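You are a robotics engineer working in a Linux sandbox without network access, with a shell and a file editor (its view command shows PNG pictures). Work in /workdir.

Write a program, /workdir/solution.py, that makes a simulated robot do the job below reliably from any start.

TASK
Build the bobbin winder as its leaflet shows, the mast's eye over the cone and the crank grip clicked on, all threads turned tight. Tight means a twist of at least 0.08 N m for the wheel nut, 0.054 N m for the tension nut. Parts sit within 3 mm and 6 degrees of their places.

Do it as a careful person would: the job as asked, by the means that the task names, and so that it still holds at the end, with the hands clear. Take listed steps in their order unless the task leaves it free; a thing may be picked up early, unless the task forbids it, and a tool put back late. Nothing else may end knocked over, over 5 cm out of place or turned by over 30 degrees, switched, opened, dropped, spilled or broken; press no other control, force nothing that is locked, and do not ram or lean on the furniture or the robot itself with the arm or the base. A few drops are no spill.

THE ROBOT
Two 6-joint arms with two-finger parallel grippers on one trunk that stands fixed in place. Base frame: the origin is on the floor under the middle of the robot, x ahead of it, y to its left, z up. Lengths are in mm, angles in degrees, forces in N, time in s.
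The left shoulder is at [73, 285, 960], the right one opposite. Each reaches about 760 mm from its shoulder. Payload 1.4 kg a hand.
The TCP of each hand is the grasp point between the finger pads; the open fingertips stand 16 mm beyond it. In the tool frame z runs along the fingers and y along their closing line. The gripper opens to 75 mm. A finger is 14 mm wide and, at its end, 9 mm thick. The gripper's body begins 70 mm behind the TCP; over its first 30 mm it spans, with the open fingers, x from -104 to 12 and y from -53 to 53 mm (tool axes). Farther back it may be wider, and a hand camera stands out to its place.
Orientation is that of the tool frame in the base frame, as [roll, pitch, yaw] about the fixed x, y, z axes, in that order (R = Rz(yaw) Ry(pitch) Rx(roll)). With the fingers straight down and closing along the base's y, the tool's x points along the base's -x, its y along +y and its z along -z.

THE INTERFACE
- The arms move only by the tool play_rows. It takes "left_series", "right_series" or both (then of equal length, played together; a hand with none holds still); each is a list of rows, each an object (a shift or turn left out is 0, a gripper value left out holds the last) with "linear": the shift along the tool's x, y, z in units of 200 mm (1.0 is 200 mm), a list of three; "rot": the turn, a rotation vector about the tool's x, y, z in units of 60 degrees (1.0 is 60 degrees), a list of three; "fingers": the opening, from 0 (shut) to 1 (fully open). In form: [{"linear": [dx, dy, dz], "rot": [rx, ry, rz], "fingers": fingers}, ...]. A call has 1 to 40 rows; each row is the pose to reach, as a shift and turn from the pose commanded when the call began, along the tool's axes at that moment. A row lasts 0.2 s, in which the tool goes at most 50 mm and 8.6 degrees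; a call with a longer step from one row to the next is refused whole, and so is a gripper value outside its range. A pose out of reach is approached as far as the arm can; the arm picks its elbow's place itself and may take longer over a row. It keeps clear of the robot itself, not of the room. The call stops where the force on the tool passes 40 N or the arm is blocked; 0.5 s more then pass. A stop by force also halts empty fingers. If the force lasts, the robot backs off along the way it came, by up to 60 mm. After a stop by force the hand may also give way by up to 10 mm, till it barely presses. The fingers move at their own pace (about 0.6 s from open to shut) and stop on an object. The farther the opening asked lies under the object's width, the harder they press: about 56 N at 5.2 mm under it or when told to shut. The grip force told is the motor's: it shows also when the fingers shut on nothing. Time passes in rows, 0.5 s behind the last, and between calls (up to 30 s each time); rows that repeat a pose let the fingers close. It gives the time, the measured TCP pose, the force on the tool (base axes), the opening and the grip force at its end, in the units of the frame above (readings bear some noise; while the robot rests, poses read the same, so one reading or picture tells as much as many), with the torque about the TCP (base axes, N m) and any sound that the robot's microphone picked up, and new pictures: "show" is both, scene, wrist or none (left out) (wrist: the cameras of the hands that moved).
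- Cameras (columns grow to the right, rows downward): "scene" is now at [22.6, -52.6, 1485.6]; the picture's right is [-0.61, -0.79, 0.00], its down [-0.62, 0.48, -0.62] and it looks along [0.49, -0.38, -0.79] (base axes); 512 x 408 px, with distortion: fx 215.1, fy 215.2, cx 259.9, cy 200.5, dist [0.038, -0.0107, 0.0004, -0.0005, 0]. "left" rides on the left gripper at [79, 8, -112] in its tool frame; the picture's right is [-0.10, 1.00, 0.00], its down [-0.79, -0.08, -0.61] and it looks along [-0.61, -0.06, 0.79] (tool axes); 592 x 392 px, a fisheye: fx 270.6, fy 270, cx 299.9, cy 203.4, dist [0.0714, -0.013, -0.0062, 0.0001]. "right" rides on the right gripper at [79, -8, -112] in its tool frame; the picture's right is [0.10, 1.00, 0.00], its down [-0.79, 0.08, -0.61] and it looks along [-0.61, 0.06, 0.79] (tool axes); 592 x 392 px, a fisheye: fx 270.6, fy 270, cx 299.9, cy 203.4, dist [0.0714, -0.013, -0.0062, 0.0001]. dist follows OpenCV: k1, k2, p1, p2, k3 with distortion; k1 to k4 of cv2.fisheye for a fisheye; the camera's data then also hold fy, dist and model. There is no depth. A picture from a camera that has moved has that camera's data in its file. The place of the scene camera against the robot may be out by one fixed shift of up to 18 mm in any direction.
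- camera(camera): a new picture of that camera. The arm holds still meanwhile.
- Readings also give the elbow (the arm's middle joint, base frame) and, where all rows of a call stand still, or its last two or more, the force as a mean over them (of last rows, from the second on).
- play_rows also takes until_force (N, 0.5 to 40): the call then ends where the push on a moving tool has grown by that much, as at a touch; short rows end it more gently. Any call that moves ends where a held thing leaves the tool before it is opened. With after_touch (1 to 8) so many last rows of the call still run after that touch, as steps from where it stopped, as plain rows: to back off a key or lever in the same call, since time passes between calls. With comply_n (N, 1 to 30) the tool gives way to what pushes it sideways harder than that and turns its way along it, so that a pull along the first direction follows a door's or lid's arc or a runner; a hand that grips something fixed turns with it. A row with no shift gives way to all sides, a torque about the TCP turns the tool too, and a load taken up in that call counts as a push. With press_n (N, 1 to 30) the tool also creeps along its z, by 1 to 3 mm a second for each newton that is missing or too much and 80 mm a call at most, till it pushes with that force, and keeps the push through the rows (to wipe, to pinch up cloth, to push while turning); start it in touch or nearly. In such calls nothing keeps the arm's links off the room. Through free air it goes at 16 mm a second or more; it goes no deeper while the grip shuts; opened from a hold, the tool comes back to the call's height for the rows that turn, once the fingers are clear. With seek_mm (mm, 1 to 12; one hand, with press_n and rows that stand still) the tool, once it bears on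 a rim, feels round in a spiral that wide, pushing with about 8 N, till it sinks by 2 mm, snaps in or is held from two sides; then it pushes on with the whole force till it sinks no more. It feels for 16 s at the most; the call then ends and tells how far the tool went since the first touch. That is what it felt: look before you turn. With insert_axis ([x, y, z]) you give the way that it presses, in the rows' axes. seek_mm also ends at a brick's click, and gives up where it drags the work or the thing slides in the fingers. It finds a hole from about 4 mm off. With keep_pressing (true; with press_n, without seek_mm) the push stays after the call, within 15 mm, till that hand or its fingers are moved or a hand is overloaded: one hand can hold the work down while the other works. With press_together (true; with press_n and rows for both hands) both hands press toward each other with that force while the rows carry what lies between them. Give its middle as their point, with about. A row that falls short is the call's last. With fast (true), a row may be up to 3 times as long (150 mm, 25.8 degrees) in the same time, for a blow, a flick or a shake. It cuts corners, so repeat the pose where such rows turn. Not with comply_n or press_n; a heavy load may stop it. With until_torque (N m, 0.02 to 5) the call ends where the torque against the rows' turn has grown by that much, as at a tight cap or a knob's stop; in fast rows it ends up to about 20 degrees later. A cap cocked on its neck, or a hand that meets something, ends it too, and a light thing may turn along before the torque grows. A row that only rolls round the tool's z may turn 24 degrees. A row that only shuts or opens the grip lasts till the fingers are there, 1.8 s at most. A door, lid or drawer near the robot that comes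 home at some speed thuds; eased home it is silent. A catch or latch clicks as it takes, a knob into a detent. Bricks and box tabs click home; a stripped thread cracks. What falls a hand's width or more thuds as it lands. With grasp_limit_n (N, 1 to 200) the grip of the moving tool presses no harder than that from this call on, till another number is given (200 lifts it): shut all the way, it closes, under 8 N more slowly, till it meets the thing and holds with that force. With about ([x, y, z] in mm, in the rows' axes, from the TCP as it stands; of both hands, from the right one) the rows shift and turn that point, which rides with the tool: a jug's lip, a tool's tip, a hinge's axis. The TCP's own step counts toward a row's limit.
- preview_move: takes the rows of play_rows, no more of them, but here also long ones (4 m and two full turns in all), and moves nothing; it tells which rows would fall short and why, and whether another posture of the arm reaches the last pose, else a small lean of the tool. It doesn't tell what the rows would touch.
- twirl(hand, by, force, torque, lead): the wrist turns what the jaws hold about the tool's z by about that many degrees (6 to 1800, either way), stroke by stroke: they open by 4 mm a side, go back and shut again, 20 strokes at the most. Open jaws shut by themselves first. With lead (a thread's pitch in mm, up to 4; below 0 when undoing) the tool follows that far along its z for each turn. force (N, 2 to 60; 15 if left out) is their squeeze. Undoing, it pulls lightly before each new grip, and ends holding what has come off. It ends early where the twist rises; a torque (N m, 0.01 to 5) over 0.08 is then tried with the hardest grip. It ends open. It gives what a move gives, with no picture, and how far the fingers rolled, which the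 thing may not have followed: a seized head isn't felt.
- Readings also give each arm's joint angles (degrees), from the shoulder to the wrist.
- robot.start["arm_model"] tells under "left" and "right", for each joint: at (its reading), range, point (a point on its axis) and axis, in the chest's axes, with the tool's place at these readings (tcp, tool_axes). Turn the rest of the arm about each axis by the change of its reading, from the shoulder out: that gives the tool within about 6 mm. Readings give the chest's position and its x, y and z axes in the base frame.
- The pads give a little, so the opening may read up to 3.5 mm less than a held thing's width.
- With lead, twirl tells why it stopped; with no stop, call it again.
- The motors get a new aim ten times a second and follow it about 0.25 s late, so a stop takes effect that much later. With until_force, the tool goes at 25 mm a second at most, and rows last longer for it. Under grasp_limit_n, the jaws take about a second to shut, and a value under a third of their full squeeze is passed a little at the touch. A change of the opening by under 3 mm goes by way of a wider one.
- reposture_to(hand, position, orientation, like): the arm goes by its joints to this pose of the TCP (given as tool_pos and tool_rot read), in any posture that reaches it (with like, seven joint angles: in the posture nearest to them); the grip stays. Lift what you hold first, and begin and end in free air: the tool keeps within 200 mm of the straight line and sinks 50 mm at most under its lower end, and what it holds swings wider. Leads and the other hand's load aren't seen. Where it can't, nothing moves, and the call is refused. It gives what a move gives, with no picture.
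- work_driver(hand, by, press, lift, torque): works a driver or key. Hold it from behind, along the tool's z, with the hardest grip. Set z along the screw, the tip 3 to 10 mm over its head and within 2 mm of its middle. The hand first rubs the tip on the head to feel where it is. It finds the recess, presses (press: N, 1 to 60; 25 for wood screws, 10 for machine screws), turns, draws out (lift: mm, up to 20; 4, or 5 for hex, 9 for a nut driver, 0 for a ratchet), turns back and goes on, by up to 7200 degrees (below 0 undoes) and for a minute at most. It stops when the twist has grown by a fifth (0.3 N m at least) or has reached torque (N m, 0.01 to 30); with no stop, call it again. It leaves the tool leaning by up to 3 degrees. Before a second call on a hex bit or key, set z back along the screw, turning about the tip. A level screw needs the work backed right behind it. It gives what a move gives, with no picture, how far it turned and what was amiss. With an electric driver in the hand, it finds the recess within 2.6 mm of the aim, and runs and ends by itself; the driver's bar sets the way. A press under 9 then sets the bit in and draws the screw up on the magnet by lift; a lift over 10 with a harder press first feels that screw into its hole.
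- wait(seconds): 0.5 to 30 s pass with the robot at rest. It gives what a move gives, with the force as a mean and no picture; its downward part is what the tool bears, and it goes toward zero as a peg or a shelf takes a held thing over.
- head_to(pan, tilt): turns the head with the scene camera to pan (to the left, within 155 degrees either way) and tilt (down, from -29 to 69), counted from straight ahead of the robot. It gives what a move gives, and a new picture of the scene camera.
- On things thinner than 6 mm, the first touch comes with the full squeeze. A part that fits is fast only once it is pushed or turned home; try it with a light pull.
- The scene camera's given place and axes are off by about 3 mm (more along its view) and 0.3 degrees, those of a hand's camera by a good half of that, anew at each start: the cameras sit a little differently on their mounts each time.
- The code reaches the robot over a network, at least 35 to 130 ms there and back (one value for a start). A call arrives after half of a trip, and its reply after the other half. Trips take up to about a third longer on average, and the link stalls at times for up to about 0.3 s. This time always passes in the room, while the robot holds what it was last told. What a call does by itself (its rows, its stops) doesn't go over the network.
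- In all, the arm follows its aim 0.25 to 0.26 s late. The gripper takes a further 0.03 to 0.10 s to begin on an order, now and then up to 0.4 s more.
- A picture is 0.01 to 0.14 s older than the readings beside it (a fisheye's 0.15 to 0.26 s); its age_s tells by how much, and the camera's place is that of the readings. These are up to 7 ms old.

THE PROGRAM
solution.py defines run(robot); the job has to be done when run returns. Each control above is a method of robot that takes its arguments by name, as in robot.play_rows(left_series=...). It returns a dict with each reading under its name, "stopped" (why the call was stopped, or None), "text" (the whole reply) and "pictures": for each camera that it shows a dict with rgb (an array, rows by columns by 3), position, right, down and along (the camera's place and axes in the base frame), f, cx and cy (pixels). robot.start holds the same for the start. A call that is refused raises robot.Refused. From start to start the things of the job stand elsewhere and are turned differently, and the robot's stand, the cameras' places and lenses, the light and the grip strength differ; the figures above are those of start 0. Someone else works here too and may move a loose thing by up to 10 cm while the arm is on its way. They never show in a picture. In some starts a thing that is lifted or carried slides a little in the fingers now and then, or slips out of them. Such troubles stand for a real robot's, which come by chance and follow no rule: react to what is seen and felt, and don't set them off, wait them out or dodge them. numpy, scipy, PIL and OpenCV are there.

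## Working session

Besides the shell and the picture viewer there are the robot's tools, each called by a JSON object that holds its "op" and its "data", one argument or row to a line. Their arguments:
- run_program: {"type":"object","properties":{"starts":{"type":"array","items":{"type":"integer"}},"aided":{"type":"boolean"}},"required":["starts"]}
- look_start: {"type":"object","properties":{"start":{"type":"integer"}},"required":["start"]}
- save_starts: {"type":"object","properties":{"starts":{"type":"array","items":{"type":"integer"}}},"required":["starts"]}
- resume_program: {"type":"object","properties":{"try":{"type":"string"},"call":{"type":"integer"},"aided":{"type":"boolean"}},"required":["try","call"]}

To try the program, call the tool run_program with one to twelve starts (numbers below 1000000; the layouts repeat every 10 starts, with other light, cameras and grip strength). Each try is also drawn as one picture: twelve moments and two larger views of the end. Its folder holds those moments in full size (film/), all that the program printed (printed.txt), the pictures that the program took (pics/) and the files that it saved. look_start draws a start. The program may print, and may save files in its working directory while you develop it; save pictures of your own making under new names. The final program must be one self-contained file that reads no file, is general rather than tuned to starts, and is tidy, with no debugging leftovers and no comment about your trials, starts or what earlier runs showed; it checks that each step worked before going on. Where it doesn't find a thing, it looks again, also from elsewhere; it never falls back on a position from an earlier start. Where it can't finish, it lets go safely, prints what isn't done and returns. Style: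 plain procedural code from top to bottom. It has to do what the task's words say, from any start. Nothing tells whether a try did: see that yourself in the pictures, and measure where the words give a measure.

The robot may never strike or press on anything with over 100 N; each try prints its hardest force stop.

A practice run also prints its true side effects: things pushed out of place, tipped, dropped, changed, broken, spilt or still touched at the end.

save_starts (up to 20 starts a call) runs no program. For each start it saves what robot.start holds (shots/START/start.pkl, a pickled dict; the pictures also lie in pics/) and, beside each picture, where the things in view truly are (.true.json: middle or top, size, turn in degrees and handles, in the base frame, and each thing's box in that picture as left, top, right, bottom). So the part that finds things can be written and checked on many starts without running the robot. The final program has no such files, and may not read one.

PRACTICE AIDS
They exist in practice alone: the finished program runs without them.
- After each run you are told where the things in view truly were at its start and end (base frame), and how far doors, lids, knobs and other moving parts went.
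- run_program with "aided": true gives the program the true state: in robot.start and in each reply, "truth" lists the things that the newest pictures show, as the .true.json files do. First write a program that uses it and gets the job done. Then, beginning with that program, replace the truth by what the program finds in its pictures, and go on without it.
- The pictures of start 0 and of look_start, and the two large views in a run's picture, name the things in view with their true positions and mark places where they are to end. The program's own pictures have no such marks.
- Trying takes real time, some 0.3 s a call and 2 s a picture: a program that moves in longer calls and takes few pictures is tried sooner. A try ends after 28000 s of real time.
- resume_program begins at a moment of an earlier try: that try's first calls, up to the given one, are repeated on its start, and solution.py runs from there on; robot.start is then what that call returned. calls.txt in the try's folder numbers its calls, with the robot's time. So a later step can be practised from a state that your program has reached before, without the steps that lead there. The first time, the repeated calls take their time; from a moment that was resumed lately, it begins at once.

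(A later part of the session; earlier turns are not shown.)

```bash
cd /workdir; cat src/e_room.py
```

```text
# ------------------------------------------------------------------ the room

LEAFLET_WIDTH, LEAFLET_LEAN = 416.0, 20.0
LEAFLET = [solid([(0.1, 0), (0.1, 312)], at=turn("y", LEAFLET_LEAN) @ shift(1.5, 0, 0), half=(1.5, LEAFLET_WIDTH / 2))]
TRUNK = [(box((-250, -400, 800), (165, 400, 855)), 8.0)] + [
    (solid([(55, -110), (55, 40)], at=shift(*shoulder(hand))), 8.0) for hand in HANDS]


def flat_map(view, frame, xs, ys):
    """The picture laid on a grid in the frame's xy plane, as log colours; NaN where it shows nothing."""
    x, y = np.meshgrid(xs, ys, indexing="ij")
    uv = pixels(view, apply(frame, np.stack([x, y, 0 * x], -1)))
    return np.where(shown(view, uv)[..., None], np.log(sample(view.rgb, uv).astype(np.float32) + 10), np.nan)


def band(grey, rows, columns):
    """For each cell, the mean over a rectangle that is given relative to it."""
    mean = cv2.blur(grey, (columns[1] - columns[0], rows[1] - rows[0]))
    return np.roll(mean, (-(rows[0] + rows[1]) // 2, -(columns[0] + columns[1]) // 2), (0, 1))


def best_place(view, centre, yaws, reach, rate, z=0.0):
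    """The level pose round centre that rate likes best; rate gets a grey map with cells of 4 mm."""
    grid, best = np.arange(-reach - 300, reach + 300, 4.0), (-np.inf, None)
    for yaw in yaws:
        frame = shift(centre[0], centre[1], TABLE) @ turn("z", yaw)
        grey = flat_map(view, frame @ shift(0, 0, z), grid, grid).mean(2)
        scores = rate(np.nan_to_num(grey, nan=np.nanmedian(grey)).astype(np.float32))[75:-75, 75:-75]
        i, j = np.unravel_index(np.argmax(scores), scores.shape)
        if scores[i, j] > best[0]:
            best = scores[i, j], frame @ shift(grid[i + 75], grid[j + 75], 0)
    return best


def rate_base(grey):
    """A dark, even plate of 260 x 100 mm with something lighter on all sides."""
    inside = np.maximum.reduce([band(grey, (a, a + 15), (-10, 10)) for a in (-30, -15, 0, 15)])
    sides = [band(grey, (a, a + 28), c) for a in (-28, 0) for c in ((-19, -15), (15, 19))]
    sides += [band(grey, r, (-10, 10)) for r in ((-39, -35), (35, 39))]
    steps = np.minimum(np.array(sides) - inside, 0.5)
    return steps.mean(0) + steps.min(0)


def rate_leaflet(grey):
    """The light foot of the leaflet, with the darker table before it."""
    steps = [band(grey, (0, 3), (c, c + 26)) - band(grey, (-3, 0), (c, c + 26)) for c in range(-52, 52, 26)]
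    return np.minimum(steps, 0.7).mean(0)


def centre_leaflet(view, leaflet):
    """Shifts the leaflet along its foot to where its two sides show."""
    ys, half = np.arange(-340, 340, 2.0), int(LEAFLET_WIDTH / 4)
    grey = flat_map(view, leaflet @ turn("y", LEAFLET_LEAN - 90), np.arange(10, 150, 4.0), ys).mean(2)
    rise = np.clip(np.nan_to_num(grey[:, 4:] - grey[:, :-4]), -0.5, 0.5).sum(0)
    return leaflet @ shift(0, ys[half + 2:][np.argmax(rise[:-2 * half] - rise[2 * half:])], 0)


def find_tape(view):
    """The bench's frame: on the rightmost yellow tape, with x along it and away from the robot."""
    ys, found = np.arange(-700, 500, 3.0), []
    for yaw in np.arange(-85, 85, 1.0):
        r, g, b = np.moveaxis(flat_map(view, turn("z", yaw) @ shift(0, 0, TABLE), np.arange(200, 900, 8.0), ys), 2, 0)
        yellow = np.nan_to_num(g - b - abs(r - g))
        ridge = np.clip(yellow - np.maximum(np.roll(yellow, 5, 1), np.roll(yellow, -5, 1)), -0.02, 0.25).mean(0)
        found += [(score, yaw, y) for score, y in zip(np.convolve(ridge, [0.25, 0.5, 0.25], "same"), ys) if score > 0.02]
    score, yaw, y = max(found, default=(0, 0, 0))
    score, yaw, y = max([f for f in found if f[0] > 0.6 * score and f[2] < y - 300] or [(score, yaw, y)])
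    return score, turn("z", yaw) @ shift(0, y, TABLE)


def find_bench(view):
    """The poses of the bench (level with the leaflet's foot), the leaflet and the base, or None."""
    tape_score, bench = find_tape(view)
    yaw = heading(bench[:3, 0])
    leaflet_score, leaflet = max((best_place(view, apply(bench, (x, -250, 0)), yaw + np.arange(-7, 8), 100, rate_leaflet)
                                  for x in (550, 700, 850)), key=lambda found: found[0])
    leaflet = centre_leaflet(view, leaflet)
    bench = bench @ shift((inv(bench) @ leaflet)[0, 3], 0, 0)
    _, base = best_place(view, apply(bench, (-170, -220, 0)), range(0, 180, 5), 140, rate_base, 15)
    base_score, base = best_place(view, base[:3, 3], heading(base[:3, 0]) + np.arange(-4, 5), 16, rate_base, 15)
    return (bench, leaflet, base) if tape_score > 0.04 and leaflet_score > 0.3 and base_score > 0.25 else None


def find_wall(views, bench):
    """How far right of the tape the table meets the side wall."""
    ys, steps = np.arange(-650, -550, 2.0), 0
    for view in views:
        grey = flat_map(view, bench, np.arange(-380, 120, 5.0), ys).mean(2)
        steps = steps + np.clip(np.nan_to_num(np.roll(grey, 3, 1) - np.roll(grey, -3, 1)), -0.3, 0.3).sum(0)
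    return -ys[4:-4][np.argmax(np.convolve(steps, np.ones(5), "same")[4:-4])]


def set_room(bench, leaflet, wall, doubt):
    """Notes the fixed obstacles, each with a padding for the doubt about its place."""
    job.bench, job.leaflet, job.wall = bench, leaflet, wall
    other_leaflet = [solid([(0.1, 0), (0.1, 312)], at=turn("y", LEAFLET_LEAN) @ shift(1.5, 380, 0), half=(1.5, 300))]
    job.room = [(box((-400, -1200, 700), (1500, 1200, TABLE)), 0.0), *TRUNK,
                (placed([box((-1500, -wall - 200, -100), (900, -wall, 900))], bench)[0], doubt),
                (placed(LEAFLET, leaflet)[0], doubt), (placed(other_leaflet, bench)[0], 22.0)]


def sight_gaps(eyes, target, slabs):
    """How narrowly the line from each eye to the target passes the obstacles."""
    share = np.linspace(0.1, 0.88, 20)[:, None]
    return clearance(eyes[..., None, :] + share * (target - eyes[..., None, :]), np.zeros(20), slabs, 15.0).min(-1)


def viewpoints(hand, target, distances):
    """Free tool poses from which the hand's camera shows the target above the fingers."""
    distance, tilt, yaw = (a.ravel() for a in np.meshgrid(distances, range(-30, 50, 10), range(-60, 61, 15)))
    middle = apply(job.arms[hand].mount, unit(np.array([0, -0.38, 1])) * distance[:, None])
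    tools = shift(*target) @ pointing(heading(target - shoulder(hand)) + yaw, tilt) @ pose(place=-middle)
    tools = tools[gaps_at(hand, tools, 75, obstacles(hand, parked=True), load_of(hand)).min(-1) > 25]
    return tools[sight_gaps((tools @ mount(hand))[:, :3, 3], target, slabs_of(TRUNK)) > 0] if len(tools) else tools


def rate_views(hand, target, distance, before, skip, steepness):
    """Viewpoints and their costs: best from this distance, this steeply, and not as in the pictures before."""
    tools = viewpoints(hand, target, distance * np.array([1, 1.2, 1.5, 1.9]))
    if not len(tools):
        return tools, np.zeros(0)
    eyes = (tools @ mount(hand))[:, :3, 3]
    away = unit(eyes - target)
    cost = norm(eyes - target, axis=1) / distance + 1.2 * abs(steepness - away[:, 2]) + (joints_for(hand, tools)[:, 5] / 130) ** 2
    cost += np.maximum(10 - sight_gaps(eyes, target, obstacles(skip=skip, room=False)), 0) / 8
    for view in before:
        cost += np.maximum(0.7 - norm(away - unit(view.T[:3, 3] - target), axis=1), 0) * 2
    return tools, cost + job.rng.uniform(0, 0.15 * job.attempt, len(cost))


def look_at(target, distance, hands=HANDS, before=(), skip=(), steepness=1.0):
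    """A picture of the target from the hand that sees it best."""
    options = [(cost + 0.15 * is_parked(hand), hand, T) for hand in hands
               for T, cost in zip(*rate_views(hand, target, distance, before, skip, steepness))]
    if not options:
        raise Trouble("no hand can look at that place")
    _, hand, T = min(options, key=lambda option: option[0])
    travel(hand, T, None if job.arms[hand].holds else 75)
    return look(hand)


def scan_bench():
    """Pictures that cover the bench between the leaflet, the wall and the other kit."""
    targets = [apply(job.bench, (x, y, 10)) for y, xs in zip(np.linspace(30, 110 - job.wall, 3), [(-130, -320), (-320, -130), (-70, -300)])
               for x in xs]
    return [look_at(target, 270) for target in targets]


def others(thing, near, reach=260):
    """The solids of the other things round a place."""
    return [s for t in job.things if t is not thing and t.T is not None and norm(where(t)[:2, 3] - near[:2]) < reach
            for s in placed(t.shape, where(t))]


def sight_base(view, search=0.0, keep=True):
    """Fits the base in a picture, widening the search as needed, and keeps a good fit for the calibration."""
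    base, cover = job.base, others(job.base, job.base.T[:3, 3])
    found = fit(view, base.shape, base.T, (0.6, 0.6, 0.6, 3, 3, 2), 0, cover)
    if search > 0 or found.score < 0.55 and found.count > 70:
        guesses = ([np.eye(4)] if not search else turn("z", np.arange(-24, 25, 3)) if search > 60 else
                   [turn("z", a) @ shift(0, 0, z) for a in (-6, -3, 0, 3, 6) for z in (-12, 0, 12)])
        again = fit(view, base.shape, base.T, (3, 3, 4, 30, 30, 12), search or 8, cover if search < 60 else (), guesses)
        found = again if again.score > found.score + 0.02 else found
    found.good = found.score > 0.5 and found.count > 70
    if found.good and keep:
        remember(found, base)
    return found


def where(thing):
    for hand, arm in job.arms.items():
        if arm.holds is thing:
            return tool(hand) @ thing.in_hand
    return thing.T


def calibrate_arm(hand):
    """Looks at the base from several sides; gives the pictures."""
    spots, views, been = viewpoints(hand, job.base.T[:3, 3], (230, 300, 380, 470)), [], []
    if not len(spots):
        return views
    distance = norm(spots[:, :3, 3] - job.base.T[:3, 3], axis=1)
    distance, joints = distance + job.rng.uniform(0, 60 * job.attempt, len(spots)), joints_for(hand, spots)
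    been.append(np.argmin(abs(distance - 220) + 3 * abs(joints[:, 5]) + abs(lean(spots) - 170)))
    for _ in range(5):
        been.append(np.argmax(norm(joints[:, None] - joints[been], axis=2).min(1) - 0.15 * distance))
    for spot in spots[been[:1] + sorted(been[1:], key=lambda i: joints[i, 5])]:
        travel(hand, spot, 75)
        view = look(hand)
        fingers = fit_fingers(view)
        if fingers.score > 0.45:
            remember(fingers)
        known = sum(s.hand == hand and s.site is job.base for s in job.sightings)
        if not any(s.site for s in job.sightings):
            job.base.T = max((job.base.T @ turn("z", a) for a in (0, 180)),
                             key=lambda T: fit(view, job.base.shape, T, (3, 3, 4, 30, 30, 10), 45).score)
        sight_base(view, 45 if known < 2 else 20)
        calibrate()
        views.append(view)
    return views


def new_thing(kind, T=None):
    thing = Record(kind=kind, shape=SHAPES[kind], T=T, doubt=None, seat=None, done=False, wrong_yaws=[], missed=[])
    job.things.append(thing)
    return thing


def wake(robot):
    """Takes over the robot's start readings and draws both arms back."""
    vars(job).clear()
    vars(job).update(robot=robot, things=[], sightings=[], heard=[], room=TRUNK, unknown=[], attempt=0, rng=np.random.default_rng(0), arms={
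        hand: Record(q=None, aim=None, play=0.0, fault=USUAL_FAULT, holds=None) for hand in HANDS})
    note_readings(robot.start)
    for hand, arm in job.arms.items():
        arm.mount = inv(arm.aim) @ camera_pose(robot.start["pictures"][hand])
    for hand in HANDS:
        take_over(hand)
    for hand in HANDS:
        slide(hand, parking(hand), 25)


def survey_room():
    """Finds the bench and the base with the head camera, then calibrates both arms on the base."""
    first, job.things, job.sightings = job.robot.start["head pan, tilt"][0], [], []
    for pan, tilt in ((first, 55), (first - 20, 50), (first + 20, 50), (0, 45)):
        scene = view_of(call("head_to", pan=pan, tilt=tilt)["pictures"]["scene"])
        found = find_bench(scene)
        if found:
            break
    else:
        raise Trouble("the bench and the winder's base were not found")
    bench, leaflet, base = found
    wall = find_wall([scene], bench)
    set_room(bench, leaflet, wall, 25.0)
    job.base, views = new_thing("base", base), []
    job.unknown = [(placed([box((-430, -wall, 0), (0, 150, 80))], bench)[0], 0.0)]
    for hand in sorted(HANDS, key=lambda h: norm(shoulder(h) - base[:3, 3])):
        views += calibrate_arm(hand)[:1]
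    for view in scan_bench():
        sight_base(view, 20)
        views.append(view)
    calibrate()
    for view in views:
        view.T = eye_of(view)
    offset = shift(*(job.base.T - base)[:3, 3])
    set_room(offset @ bench, offset @ leaflet, find_wall(views, offset @ bench), 7.0)
    return views
```

```bash
cd /workdir; cat src/f_find.py
```

```text
# ------------------------------------------------------------------ finding the parts

def on_bench(points, margin=0.0):
    """Which points lie over the part of the bench where the winder's parts can be."""
    x, y = np.moveaxis(apply(inv(job.bench), points)[..., :2], -1, 0)
    return (x > -430 + margin) & (x < 200) & (y > margin - job.wall) & (y < 160 - margin) & (
        apply(inv(job.leaflet), points)[..., 0] < 200 * (y < (inv(job.bench) @ job.leaflet)[1, 3] - LEAFLET_WIDTH / 2) - margin)


def tints(view):
    """For each pixel, how much lighter, redder and yellower than the table it is."""
    if not hasattr(view, "tints"):
        r, g, b = np.moveaxis(np.log(view.rgb.astype(np.float32) + 10), 2, 0)
        image = np.dstack([(r + g + b) / 3, r - g, g - b])
        uv = np.stack(np.meshgrid(np.arange(4, image.shape[1], 8.0), np.arange(4, image.shape[0], 8.0)), -1)
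        table = shown(view, uv) & on_bench(at_height(view, uv, TABLE), 15).reshape(uv.shape[:2])
        cells = sample(image, uv)
        usual = np.median(cells[table if table.sum() > 20 else shown(view, uv)], 0)
        plain = (table & np.all(abs(cells - usual) < (0.35, 0.06, 0.06), -1)).astype(np.float32)
        light = cv2.GaussianBlur(plain * (cells[..., 0] - usual[0]), (0, 0), 4) / (cv2.GaussianBlur(plain, (0, 0), 4) + 0.02)
        view.tints = image - usual
        view.tints[..., 0] -= cv2.resize(light, image.shape[1::-1])
    return view.tints


def silhouette(view, shape, T, cover):
    """Pixels that a shape at T covers, and the solids in cover leave open."""
    corners = pixels(view, np.vstack([apply(s.T, np.array([(x, y, z) for x in (-1, 1) for y in (-1, 1) for z in s.z[[0, -1]]])
                                            * np.r_[s.half + s.r.max(), 1]) for s in placed(shape, T)]))
    low, high = corners.min(0), corners.max(0)
    step = max(np.sqrt(np.prod(high - low) / 500), 0.7)
    uv = np.stack(np.meshgrid(np.arange(low[0], high[0], step), np.arange(low[1], high[1], step)), -1).reshape(-1, 2)
    uv = uv[shown(view, uv)] if len(uv) else uv
    if len(uv) < 10:
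        return uv[:0]
    eye, along = view.T[:3, 3], rays(view, uv)
    covered = np.any([hides(s, eye + 1000 * along, eye) for s in placed(shape, T)], 0)
    for s in cover:
        covered &= ~hides(s, eye + (norm(T[:3, 3] - eye) - 12) * along, eye)
    return uv[covered]


def likeness(tint, kind):
    """How well pixels match the colour of this kind of thing, from 0 to 1."""
    light, red, yellow = LOOKS[kind]
    hue = np.exp(-0.5 * ((tint[..., 1] - red) ** 2 + (tint[..., 2] - yellow) ** 2) / (0.05 + 0.22 * np.hypot(red, yellow)) ** 2)
    return hue * np.clip(tint[..., 0] / light, 0, 1) if light else hue


def sharpness(view, points):
    """How well a picture shows these points; zero where it doesn't."""
    eye = view.T[:3, 3]
    over_trunk = eye[0] + (points[..., 0] - eye[0]) * (eye[2] - 855) / (eye[2] - points[..., 2]) < 172
    return shown(view, pixels(view, points)) * ~(over_trunk & (eye[2] > 855)) * (200 / norm(points - eye, axis=-1)) ** 3


def best_views(views, point, count):
    rated = sorted(((sharpness(view, point + [(0, 0, 0), (12, 0, 0), (-12, 0, 0), (0, 12, 0), (0, -12, 0)]).min(), i)
                    for i, view in enumerate(views)), reverse=True)
    return [views[i] for rate, i in rated[:count] if rate > 0.15 * rated[0][0]]


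def blur_of(view, thing):
    """The doubt about the camera's own pose, as it bears on a thing in the picture."""
    return np.diag(np.repeat([0.3, 0.5 + norm(thing.T[:3, 3] - view.T[:3, 3]) / 200], 3) ** 2)


def fit_thing(view, thing, search=0.0):
    cover = others(thing, thing.T[:3, 3])
    found = fit(view, thing.shape, thing.T, thing.doubt + blur_of(view, thing), search, cover)
    covered = silhouette(view, thing.shape, found.T, cover)
    found.colour = likeness(sample(tints(view), covered), thing.kind).mean() if len(covered) else 0.0
    found.good = found.score > 0.42 and found.colour > 0.15
    return found


def sight(view, thing, search=0.0):
    """Fits a thing in a picture; a good fit corrects its pose and narrows the doubt about it."""
    found, blur = fit_thing(view, thing, search), blur_of(view, thing)
    if found.good:
        weight = found.info - found.info @ np.linalg.solve(found.info + inv(blur), found.info)
        thing.T = thing.T @ motion(thing.doubt @ np.linalg.solve(thing.doubt + blur, step_of(inv(thing.T) @ found.T)))
        thing.doubt = inv(inv(thing.doubt) + weight)
    return found


def suppose(thing, T, across, tipping=0.3, high=0.3):
    """Takes a thing to be at T, give or take so many mm across, degrees of tipping and mm in height."""
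    round_ = lean(T) < 20 and thing.kind not in ("board", "block", "wheel", "mast")
    frame = np.kron(np.eye(2), T[:3, :3])
    thing.T, thing.doubt = T, frame.T @ np.diag(np.square([tipping, tipping, 0.3 if round_ else 3, across, across, high])) @ frame


def middle_of(thing):
    return apply(thing.T, (-12, -8, 90) if thing.kind == "mast" else (0, 0, thing.shape[0].z[-1] / 2))


CELL = 2.0
BENCH_GRID = np.stack(np.meshgrid(np.arange(-450, 200, CELL), np.arange(-640, 180, CELL), [0], indexing="ij"), -1)[:, :, 0]


def bench_map(views, kind, height):
    """Points of the bench at this height, and how much all pictures together show this kind's colour there."""
    points = apply(job.bench, BENCH_GRID + height * UP)
    total, weights = np.zeros(points.shape[:2]), np.full(points.shape[:2], 0.01)
    for view in views:
        if height not in view.maps:
            view.maps[height] = pixels(view, points).astype(np.float32), sharpness(view, points).astype(np.float16)
        uv, weight = view.maps[height]
        total += weight * cv2.remap(likeness(tints(view), kind).astype(np.float32), uv, None, cv2.INTER_LINEAR)
        weights += weight
    return points, (total / weights).astype(np.float32)


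def patches(views, kind, height, half, radius, count, taken):
    """Level poses, best first, of patches of this kind's colour that have the form of a rounded slab."""
    points, like = bench_map(views, kind, height)
    side = np.arange(-int((max(half) + radius + 14) / CELL), int((max(half) + radius + 14) / CELL) + 1) * CELL
    cells, yaws, scores = np.stack(np.meshgrid(side, side, indexing="ij"), -1), np.arange(0, 180, min(180, 330 / (max(half) + 1e-9))), []
    for yaw in yaws:
        out = norm(np.maximum(abs(cells @ turn("z", yaw)[:2, :2]) - half, 0), axis=-1) - radius
        inside, around = out < 0, (out > 4) & (out < 12)
        scores.append(cv2.filter2D(like, -1, (inside / inside.sum() - 1.3 * around / around.sum()).astype(np.float32)))
    best, found = np.max(scores, 0) * on_bench(points) * np.exp(-(np.maximum(BENCH_GRID[..., 1] - 20, 0) / 70) ** 2), []
    for thing in taken:
        s = placed(thing.shape, thing.T)[0]
        best[norm(np.maximum(abs(apply(inv(s.T), points))[..., :2] - s.half, 0), axis=-1) < s.r.max() + 3] = 0
    while len(found) < count and best.max() > 0.04:
        i, j = np.unravel_index(np.argmax(best), best.shape)
        yaw = heading(job.bench[:3, 0]) + yaws[np.argmax([score[i, j] for score in scores])]
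        found.append((best[i, j], shift(*points[i, j, :2], TABLE) @ turn("z", yaw)))
        best[norm(points - points[i, j], axis=-1) < radius + max(half) + 10] = 0
    return found


def judge(views, thing, search):
    """A guess: how well the thing, as it is supposed to be, explains its best pictures, and its fitted pose."""
    fits = [sight(view, thing, search) for view in best_views(views, middle_of(thing), 3)]
    return Record(rating=sum(found.score + 0.25 * found.colour for found in fits) * 1.1 / (len(fits) + 0.4), T=thing.T, doubt=thing.doubt)


def upright(thing):
    return thing.T is not None and lean(thing.T) < 20


def first(kind):
    return next((thing for thing in job.things if thing.kind == kind and thing.T is not None), None)


def turn_to_crank(views, wheel, within=180):
    """Turns the wheel's pose to where the light top of its crank pin shows; tells whether it showed."""
    poses, light = wheel.T @ turn("z", np.arange(-within, within, 1.5)), 0
    tops, views = apply(poses, [(*CRANK, CRANK_TOP)])[:, 0], best_views(views, wheel.T[:3, 3], 3)
    beside = [apply(poses @ turn("z", angle), [(*CRANK, CRANK_TOP)])[:, 0] for angle in (-10, 10)]
    cover = others(wheel, wheel.T[:3, 3]) + placed(wheel.shape[:1], wheel.T)
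    for view in views:
        tint = cv2.GaussianBlur(tints(view), (0, 0), 1.2)
        top, rim = sample(tint, pixels(view, tops)), sample(tint, pixels(view, np.array(beside))).mean(0)
        free = shown(view, pixels(view, tops)) & ~np.any([hides(s, tops, view.T[:3, 3], 2) for s in cover], 0)
        light = light + free * (top[:, 0] - rim[:, 0] - 0.3 * abs(top[:, 1]) + 0.3 * rim[:, 1]) / len(views)
    if np.max(light) < 0.3:
        return False
    found = fit(views[0], wheel.shape[1:], poses[np.argmax(light)], (0.05, 0.05, 0.05, 1.5, 1.5, 0.1), 1.5, cover)
    wheel.T = found.T if found.score > 0.35 and len(views) == 1 else poses[np.argmax(light)]
    return found.score > 0.35


def guess_upright(views, thing):
    """Guesses about a thing that stands on the table or on one of the board's stands."""
    body, board = thing.shape[0], first("board")
    taken = [t for t in job.things if t is not thing and upright(t) and (t is not board or LOOKS[thing.kind] == WOOD)]
    found, guesses = patches(views, thing.kind, 6 * round(min(0.6 * body.z[-1], 24) / 6), body.half, body.r.max(), 9, taken), []
    places = [(strength, T) for strength, T in found if strength > 0.25 * found[0][0]]
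    if board and thing.kind in ("washer", "disc"):
        places += [(0.8, T) for T in board.T @ shift(np.array([-60, 0, 60]), 0, STAND)
                   if all(norm((T - t.T)[:2, 3]) > 15 for t in taken)]
    for strength, T in places:
        suppose(thing, T, 7)
        if thing.kind == "wheel":
            judge(views, thing, 16)
            turn_to_crank(views, thing)
            suppose(thing, thing.T, 4)
        guesses.append(judge(views, thing, 6 + 0.3 * max(body.r.max(), body.z[-1] / 2, body.half.min())))
        guesses[-1].rating += 0.25 * strength
    return guesses


def guess_rod(views, rod):
    """Guesses about the rod in either end of its block, where it may lean."""
    block = first("block")
    guesses = []
    for T in block.T @ shift(np.array([-25, 25]), 0, 6) if block else ():
        suppose(rod, leaning(best_views(views, apply(T, 42 * UP), 3), rod.shape, T, 9, others(rod, T[:3, 3])), 1.5, 1.5)
        guesses.append(judge(views, rod, 3))
        guesses[-1].rating += 0.1
    return guesses


def ridge(views, starts, ends, radius):
    """How clearly the pictures show a thin bar between each start and end."""
    total = np.zeros(starts.shape[:-1])
    for view in views:
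        points = starts[..., None, :] + np.linspace(0.1, 0.9, 14)[:, None] * (ends - starts)[..., None, :]
        across = unit(np.cross((ends - starts)[..., None, :], points - view.T[:3, 3]))
        uv = pixels(view, points)
        step = pixels(view, points + across) - uv
        reach = radius + 2 / norm(step, axis=-1, keepdims=True)
        middle, left, right = (sample(tints(view), uv + side * reach * step) for side in (0, 1, -1))
        contrast = np.minimum(norm(middle - left, axis=-1), norm(middle - right, axis=-1)) - 2 * abs(middle[..., 1:]).max(-1) * 0.2
        total = total + (np.clip(contrast, 0, 0.3) * shown(view, uv)).mean(-1)
    return total / max(len(views), 1) / 0.3


def rate_mast(views, poses):
    """How clearly the pictures show the mast's black foot, its stem and its arm in these poses (rows)."""
    foot, neck, bend, eye = np.moveaxis(apply(poses, [(0, 0, 0), (0, 0, MAST_FOOT), (0, 0, MAST_TOP), (*MAST_EYE, MAST_TOP)]), 1, 0)
    along = apply(poses, np.array([3, 8, 15, 22, 29, 36, 41, -11, -8, 52, 55])[:, None] * UP)
    black = sum(likeness(sample(tints(view), pixels(view, along)), "tyre") for view in views) / len(views)
    sunk = np.maximum(TABLE + 2 - np.minimum(np.minimum(foot[:, 2], bend[:, 2]), eye[:, 2]), 0) / 20 + (eye[:, 2] - TABLE) / 1000
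    return np.column_stack([0.5 * ridge(views, foot, neck, 5) + 0.8 * (black[:, :7].mean(1) - black[:, 7:].mean(1)),
                            ridge(views, neck, bend, 2), ridge(views, bend, eye, 2) - sunk])


def polish_mast(views, mast, T):
    """A list with the guess that comes of nudging this pose of the mast, or an empty one."""
    near = best_views(views, apply(T, (0, 0, 90)), 4)
    for size in (1, 0.7, 0.4) if near else ():
        nudges = motion(job.rng.normal(0, size, (300, 6)) * (1.2, 1.2, 4, 1.5, 1.5, 2) * (np.arange(300) > 0)[:, None])
        tried = T @ shift(0, 0, 60) @ nudges @ shift(0, 0, -60)
        shows = rate_mast(near, tried)
        T, shows = tried[np.argmax(shows.sum(1))], shows[np.argmax(shows.sum(1))]
    if not near or shows.min() < 0.15 or not on_bench(apply(T, [(0, 0, 20), (0, 0, MAST_TOP)]), -15).all():
        return []
    suppose(mast, T, 2, 2, 1.5)
    guess = judge(views, mast, 0)
    guess.rating = 0.75 * guess.rating + 0.25 * shows.min() + 0.3 * shows.mean()
    return [guess]


def guess_mast(views, mast):
    """Guesses about the lying mast: first its black foot, then its stem, then its arm."""
    guesses, taken = [], [t for t in job.things if t is not mast and upright(t) and t.kind not in ("block", "rod")]
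    for _, foot in patches(views, "tyre", 6, np.array([16.0, 0.0]), 4.5, 5, taken):
        yaw, rise, side = (a.ravel() for a in np.meshgrid(np.r_[-13:14, 167:194], np.arange(-2, 13, 2.0), (-2, 0, 2)))
        poses = foot @ turn("z", yaw) @ shift(0, side, 5) @ turn("y", 90 - rise) @ shift(0, 0, -MAST_FOOT / 2)
        stems = ridge(best_views(views, foot[:3, 3], 4), *np.moveaxis(apply(poses, [(0, 0, MAST_FOOT), (0, 0, MAST_TOP)]), 1, 0), 2)
        roll, along = (a.ravel() for a in np.meshgrid(np.arange(0, 360, 4.0), np.arange(-12, 13, 2.0)))
        poses = poses[np.argmax(stems - rise / 300)] @ shift(0, 0, along) @ turn("z", roll)
        near = best_views(views, apply(poses[0], (0, 0, 90)), 4)
        if stems.max() > 0.15 and near:
            shows = rate_mast(near, poses).sum(1)
            for _ in range(3):
                guesses += polish_mast(views, mast, poses[np.argmax(shows)])
                shows[abs(wrap(roll - roll[np.argmax(shows)])) < 30] = -9
    return guesses


def guesses_about(views, thing):
    guesses = {"mast": guess_mast, "rod": guess_rod}.get(thing.kind, guess_upright)(views, thing)
    thing.T = None
    return sorted(guesses, key=lambda guess: -guess.rating)


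def find(views, thing):
    """Finds a thing in these pictures; where they leave a doubt, it adds closer ones of the likeliest places."""
    checked = []
    for _ in range(6):
        guesses = guesses_about(views, thing)
        if not guesses:
            return False
        best = guesses[0]
        rival = max([g.rating for g in guesses if norm((g.T - best.T) @ (-30, 0, 0, 1) if thing.kind == "mast" else (g.T - best.T)[:3, 3]) > 15
                     and thing.kind != "disc"], default=0)
        unchecked = [g for g in guesses if all(norm((g.T - T)[:3, 3]) > 25 for T in checked)]
        if best.rating > max(0.8, rival + 0.2) or best.rating > 0.7 and not any(g is best for g in unchecked):
            thing.T, thing.doubt = best.T, best.doubt
            return True
        if not unchecked:
            return False
        thing.T = unchecked[0].T
        checked.append(thing.T)
        views.append(look_at(middle_of(thing), 200, before=best_views(views, middle_of(thing), 1), skip=[thing]))
    thing.T = None
    return False


def find_parts(views):
    """Finds the plainest things first, since they tell where the others can't be."""
    for kind in ("wheel", "cone", "board", "block", "rod", "washer", "disc", "disc", "seat", "crank grip", "bobbin",
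                 "tension nut", "tyre", "wheel nut", "mast", "spindle", "spring"):
        find(views, new_thing(kind))
```

```bash
cd /workdir; cat src/g_plan.py
```

```text
# ------------------------------------------------------------------ choosing a grasp

# For each kind: its width where it is held, and how far over its foot the fingers' lowest corner may be.
GRIPS = {"washer": (22, [-2]), "wheel": (26, [13]), "wheel nut": (22, [2]), "crank grip": (17, [17]),
         "spindle": (18, [12]), "tyre": (27, [2]), "bobbin": (20, [1]), "disc": (26, [-2]), "spring": (11, [4]),
         "tension nut": (18, [2]), "rod": (6, [35, 50, 65]), "seat": (20, [10]), "cone": (29, [45, 62]),
         "mast": (4, [48, 70, 95, 120])}
MAST_ARM_HOLDS = [SHAPES["mast"][2].T @ shift(0, 0, along) for along in (10, 25, 40)]
TILTS, SPINS = np.r_[-150:-20:10, -20:60:5, 60:151:10], np.arange(0, 360, 10.0)
PAD = 9.0           # from the TCP to the middle of the fingertips
MARGIN = 14.0       # by which the fingers open wider than a part
LIFT = 40.0
HOPELESS = 200.0    # a cost at which a move isn't tried


def grasps_of(part, T):
    """Tool poses in the frame of a part at T, by hold and tilt, and by spin."""
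    holds = [shift(0, 0, low) for low in GRIPS[part.kind][1]] + (MAST_ARM_HOLDS if part.kind == "mast" else [])
    holds = np.array([hold @ turn("z", heading((T @ hold)[2])) for hold in holds])
    height = 7 * (abs(np.cos(np.radians(TILTS))) + abs(np.sin(np.radians(TILTS))))
    tilted = shift(0, 0, height) @ pointing(0, TILTS) @ shift(0, 0, -PAD)
    return (holds[:, None, None] @ turn("z", SPINS) @ tilted[:, None]).reshape(-1, len(SPINS), 4, 4)


def floor_under(points, below, part):
    """The height of the table, or of the highest flat top lower than below, under each point."""
    floor = np.full(points.shape[:-1], TABLE)
    for thing in job.things:
        for s in placed(thing.shape[:1], thing.T) if thing is not part and upright(thing) else ():
            if s.r[0] + s.half.min() > 20:
                top = s.T[2, 3] + s.z[1]
                over = norm(np.maximum(abs(apply(inv(s.T), points)[..., :2]) - s.half, 0), axis=-1) < s.r[0] + 2
                floor = np.where(over & (top < below), np.maximum(floor, top), floor)
    return floor


def over_floor(tools, part):
    """How far the tools must be raised to clear what the part lies on, and how far the fingertips then reach under their middle."""
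    half = GRIPS[part.kind][0] / 2
    tips = apply(tools, [(x, side * (half + y), 16) for y in (1, 6) for side in (1, -1) for x in (7, -7)]
                 + [(x, side * (half + 10), z) for side in (1, -1) for x, z in FINGER_STEPS])
    middle = apply(tools, [(0, 0, PAD)])[..., 2]
    floor = floor_under(tips, middle + 2, part)
    lift = np.maximum((floor - tips[..., 2]).max(-1), 0)
    higher = np.maximum(tips[..., :2, 2].min(-1), tips[..., 2:4, 2].min(-1))
    return lift, np.maximum(middle[..., 0], floor.max(-1) + 3) - lift - higher


def tools_for(part, T, grasps):
    return shift(0, 0, over_floor(T @ grasps, part)[0]) @ T @ grasps


def backed_off(tools):
    return shift(0, 0, 12) @ tools @ shift(0, 0, -40)


def crowding(middles, radii, slabs):
    """The cost of coming near the slabs; the first axis counts the poses along one way."""
    return 30 * np.sum(np.exp(-np.maximum(clearance(middles, radii, slabs, 15.0).min(0), -12) / 3) - np.exp(-5), -1)


def rate_tools(hand, tools, part, rise, slabs, own=()):
    """The cost of coming to each tool pose with open fingers, and of going up from it by rise."""
    ways = np.array([shift(0, 0, 4) @ tools, tools @ shift(0, 0, -18), backed_off(tools)]
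                    + [shift(0, 0, up) @ tools for up in np.linspace(0, rise, int(rise / 30) + 2)[1:]])
    q = joints_for(hand, ways)
    room, cost = room_in_joints(hand, q).min(0), np.full(tools.shape[:-2], np.inf)
    fine = (room > 0) & (tools[..., 2, 2] < 0.1)
    for some in np.array_split(np.flatnonzero(fine), fine.sum() // 400 + 1) if fine.any() else ():
        joints, count = q.reshape(len(ways), -1, 6)[:, some], 2 * len(FINGER_BALLS)
        middles, radii = arm_balls(hand, joints, hand_balls(GRIPS[part.kind][0] + MARGIN))
        cost.flat[some] = (crowding(middles[..., :count, :], radii[:count], slabs[1:]) + crowding(middles[:3], radii, own)
                           + crowding(middles[..., count:, :], radii[count:] + 3, slabs)
                           + np.maximum(8 - room.flat[some], 0) ** 2 / 3 + np.sum((joints[0, :, 4:] / (45, 75)) ** 2, -1))
    return cost


def rate_sight(hand, tools, spots, part):
    """The cost of what stands between the hand's camera and these spots."""
    eyes = (tools @ mount(hand))[..., :3, 3]
    return 1.5 * np.maximum(8 - sight_gaps(eyes, spots[..., None, :], obstacles(skip=[part], room=False)), 0)


def rate_taking(hand, part, T, skip=()):
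    """The grasps with which a part at T can be taken, and their costs."""
    grasps = grasps_of(part, T)
    tools, bite = tools_for(part, T, grasps), over_floor(T @ grasps, part)[1]
    cost, fine = np.full(bite.shape, np.inf), bite > 0.3
    cost[fine] = 40 * np.exp(-bite[fine] / 1.2) + rate_tools(
        hand, tools[fine], part, LIFT, obstacles(hand, [part, *skip], parked=True), slabs_of([(s, 0) for s in placed(part.shape, T)]))
    for missed in part.missed:
        cost += 25 * (norm((tools - missed)[..., :3, :3], axis=(-2, -1)) < 0.6)
    fine = cost < HOPELESS
    if fine.any():
        cost[fine] += rate_sight(hand, tools[fine], apply(tools[fine], [(0, 0, PAD)])[:, 0], part)
    if len(part.shape) == 1:
        fine &= cost == cost.min(1, keepdims=True)
    order = np.argsort(cost[fine])[:200]
    return grasps[fine][order], cost[fine][order]


def rate_aiming(hand, part, grasps):
    """The cost of guiding a part's foot in these grasps: the camera must show it, steeply, but past the cone's own top."""
    eye = grasps @ mount(hand)
    slant = np.degrees(np.arccos(unit(eye[..., :3, 3])[..., 2]))
    sideways, down, _ = np.moveaxis(unit(inv(eye)[..., :3, 3]), -1, 0)
    return ((slant / 55) ** 8 + (part.kind == "cone") * 2 * np.maximum(25 - slant, 0) + (norm(grasps[..., :3, 3], axis=-1) / 50) ** 2
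            + 200 * np.maximum(np.maximum(down - 0.15, -0.55 - down), np.maximum(abs(sideways) - 0.4, 0)))


def rate_putting(hand, part, grasps, goal):
    """The cost of bringing the part to each of the goal's poses (columns) in each grasp (rows)."""
    tools = goal.poses @ grasps[:, None]
    cost = rate_tools(hand, tools, part, goal.rise, obstacles(hand, [part], parked=True)) + goal.costs
    fine = cost < HOPELESS
    if goal.step and fine.any():
        up = shift(0, 0, goal.step.mouth - goal.step.rest + 4)
        cost[fine] += rate_sight(hand, up @ tools[fine], (up @ goal.poses[0])[:3, 3], part)
        cost += rate_aiming(hand, part, grasps)[:, None]
    return cost


def with_stroke(cost):
    """Adds to the cost of each spin that of turning on clockwise from it."""
    ahead = np.maximum.accumulate([np.roll(cost, k, -1) for k in range(1, 17)])
    return cost + 0.6 * np.minimum(ahead - np.minimum(cost, HOPELESS), 60).clip(0).mean(0)


def rate_carrying(part, T, goal):
    """For each of the goal's poses, the best plan to bring the part there from T."""
    plans = [Record(cost=np.inf, to=to) for to in goal.poses]
    for hand in HANDS:
        grasps, taking = rate_taking(hand, part, T)
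        if len(grasps):
            putting = rate_putting(hand, part, grasps, goal)
            costs = taking[:, None] + (with_stroke(putting) if goal.step and goal.step.twist else putting)
            for plan, column in zip(plans, costs.T):
                if column.min() < plan.cost:
                    vars(plan).update(cost=column.min(), hand=hand, grasp=grasps[np.argmin(column)])
    return sorted(plans, key=lambda plan: plan.cost)


def goal_of(step, part):
    """The poses in which a step may leave its part, with their costs and the height to come down from."""
    yaws, costs = SPINS, 0.0
    if step.kind == "wheel":
        yaws = np.arange(100.0, 261, 20)
        costs = (abs(wrap(heading(job.base.T[:3, 0]) + yaws - heading(-job.base.T[:3, 3]))) / 60) ** 2
    if step.kind == "mast":
        yaws = np.array([yaw for yaw in (0, 90, 180, 270) if yaw not in part.wrong_yaws[-1:]])
        costs = 30.0 * (yaws != 0)
    place = apply(first(step.host).T, (*step.at, step.rest))
    return Record(poses=pose(job.base.T[:3, :3], place) @ turn("z", yaws), costs=costs, rise=step.top - step.rest + 15, step=step)


def free_places(part, count):
    """A goal of some poses in which the part can rest on the table, away from everything else."""
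    rests = np.eye(4)[None]
    if part.kind == "wheel":
        rests = turn("z", np.arange(0, 360, 45))
    if part.kind == "mast":
        rests = (turn("z", np.arange(0, 360, 20))[:, None] @ shift(-90, 0, 5.6) @ turn("y", 91)
                 @ turn("z", np.array([94, -94]) - heading(MAST_EYE))).reshape(-1, 4, 4)
    x, y = np.meshgrid(np.arange(-400, -20, 20.0), np.arange(60 - job.wall, -10, 20.0))
    poses = (job.bench @ shift(x.ravel(), y.ravel(), 0)[:, None] @ rests).reshape(-1, 4, 4)
    poses[:, 2, 3] += TABLE - job.bench[2, 3]
    poses = np.random.default_rng(len(job.sightings)).permutation(poses)[:4000]
    balls = part_balls(part.shape)
    middles = apply(poses, balls[:, :3])
    gaps = clearance(middles, balls[:, 3], obstacles(skip=[part])[1:], 70.0).min(-1)
    reach = np.min([norm(middles.mean(1) - shoulder(hand), axis=-1) for hand in HANDS], 0)
    costs = 40 * np.exp(-gaps / 14) + 100 * (~on_bench(middles, 25).all(1) | (middles[..., 0].min(1) < 270) | (gaps < 12))
    chosen = np.argsort(np.round((costs + ((reach - 460) / 60) ** 2) / 5), kind="stable")[:count]
    return Record(poses=poses[chosen], costs=costs[chosen], rise=LIFT, step=None)


def plan_detour(part, goal):
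    """The best plan to lay the part down elsewhere, with the cost of taking it on from there to the goal."""
    plans = [plan for plan in rate_carrying(part, part.T, free_places(part, 60 if part.kind == "mast" else 12))[:14] if plan.cost < HOPELESS]
    for plan in plans:
        plan.onward = min(rate_carrying(part, plan.to, goal)[0].cost, HOPELESS) if goal else 0.0
    return min(plans, key=lambda plan: plan.cost + plan.onward, default=None)


def hindrance(part):
    """The loose thing that lies on the part or on the base, or badly hinders taking the part, or None."""
    def cost_without(skip):
        return min(np.min(rate_taking(hand, part, part.T, skip)[1], initial=HOPELESS) for hand in HANDS)

    balls, cost = part_balls(placed(part.shape, part.T)), cost_without([])
    over_base = np.vstack([part_balls(placed([bar((-110, y, 10), (120, y, 10), 6)], job.base.T)) for y in (-48, -24, 0, 24, 48)])
    balls = np.vstack([balls, over_base])
    for thing in sorted(job.things, key=lambda t: t.kind != "mast"):
        if thing is not part and thing.kind in GRIPS and thing.T is not None and thing.seat is None:
            slabs = slabs_of([(s, 0) for s in placed(thing.shape, thing.T)])
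            on_top = clearance(balls[:, :3] + np.arange(4, 60, 5)[:, None, None] * UP, balls[:, 3], slabs).min() < 1
            near = norm(middle_of(thing) - middle_of(part)) < 220
            if on_top and not upright(thing) or near and cost > 30 and cost_without([thing]) < cost - 25:
                return thing
    return None
```

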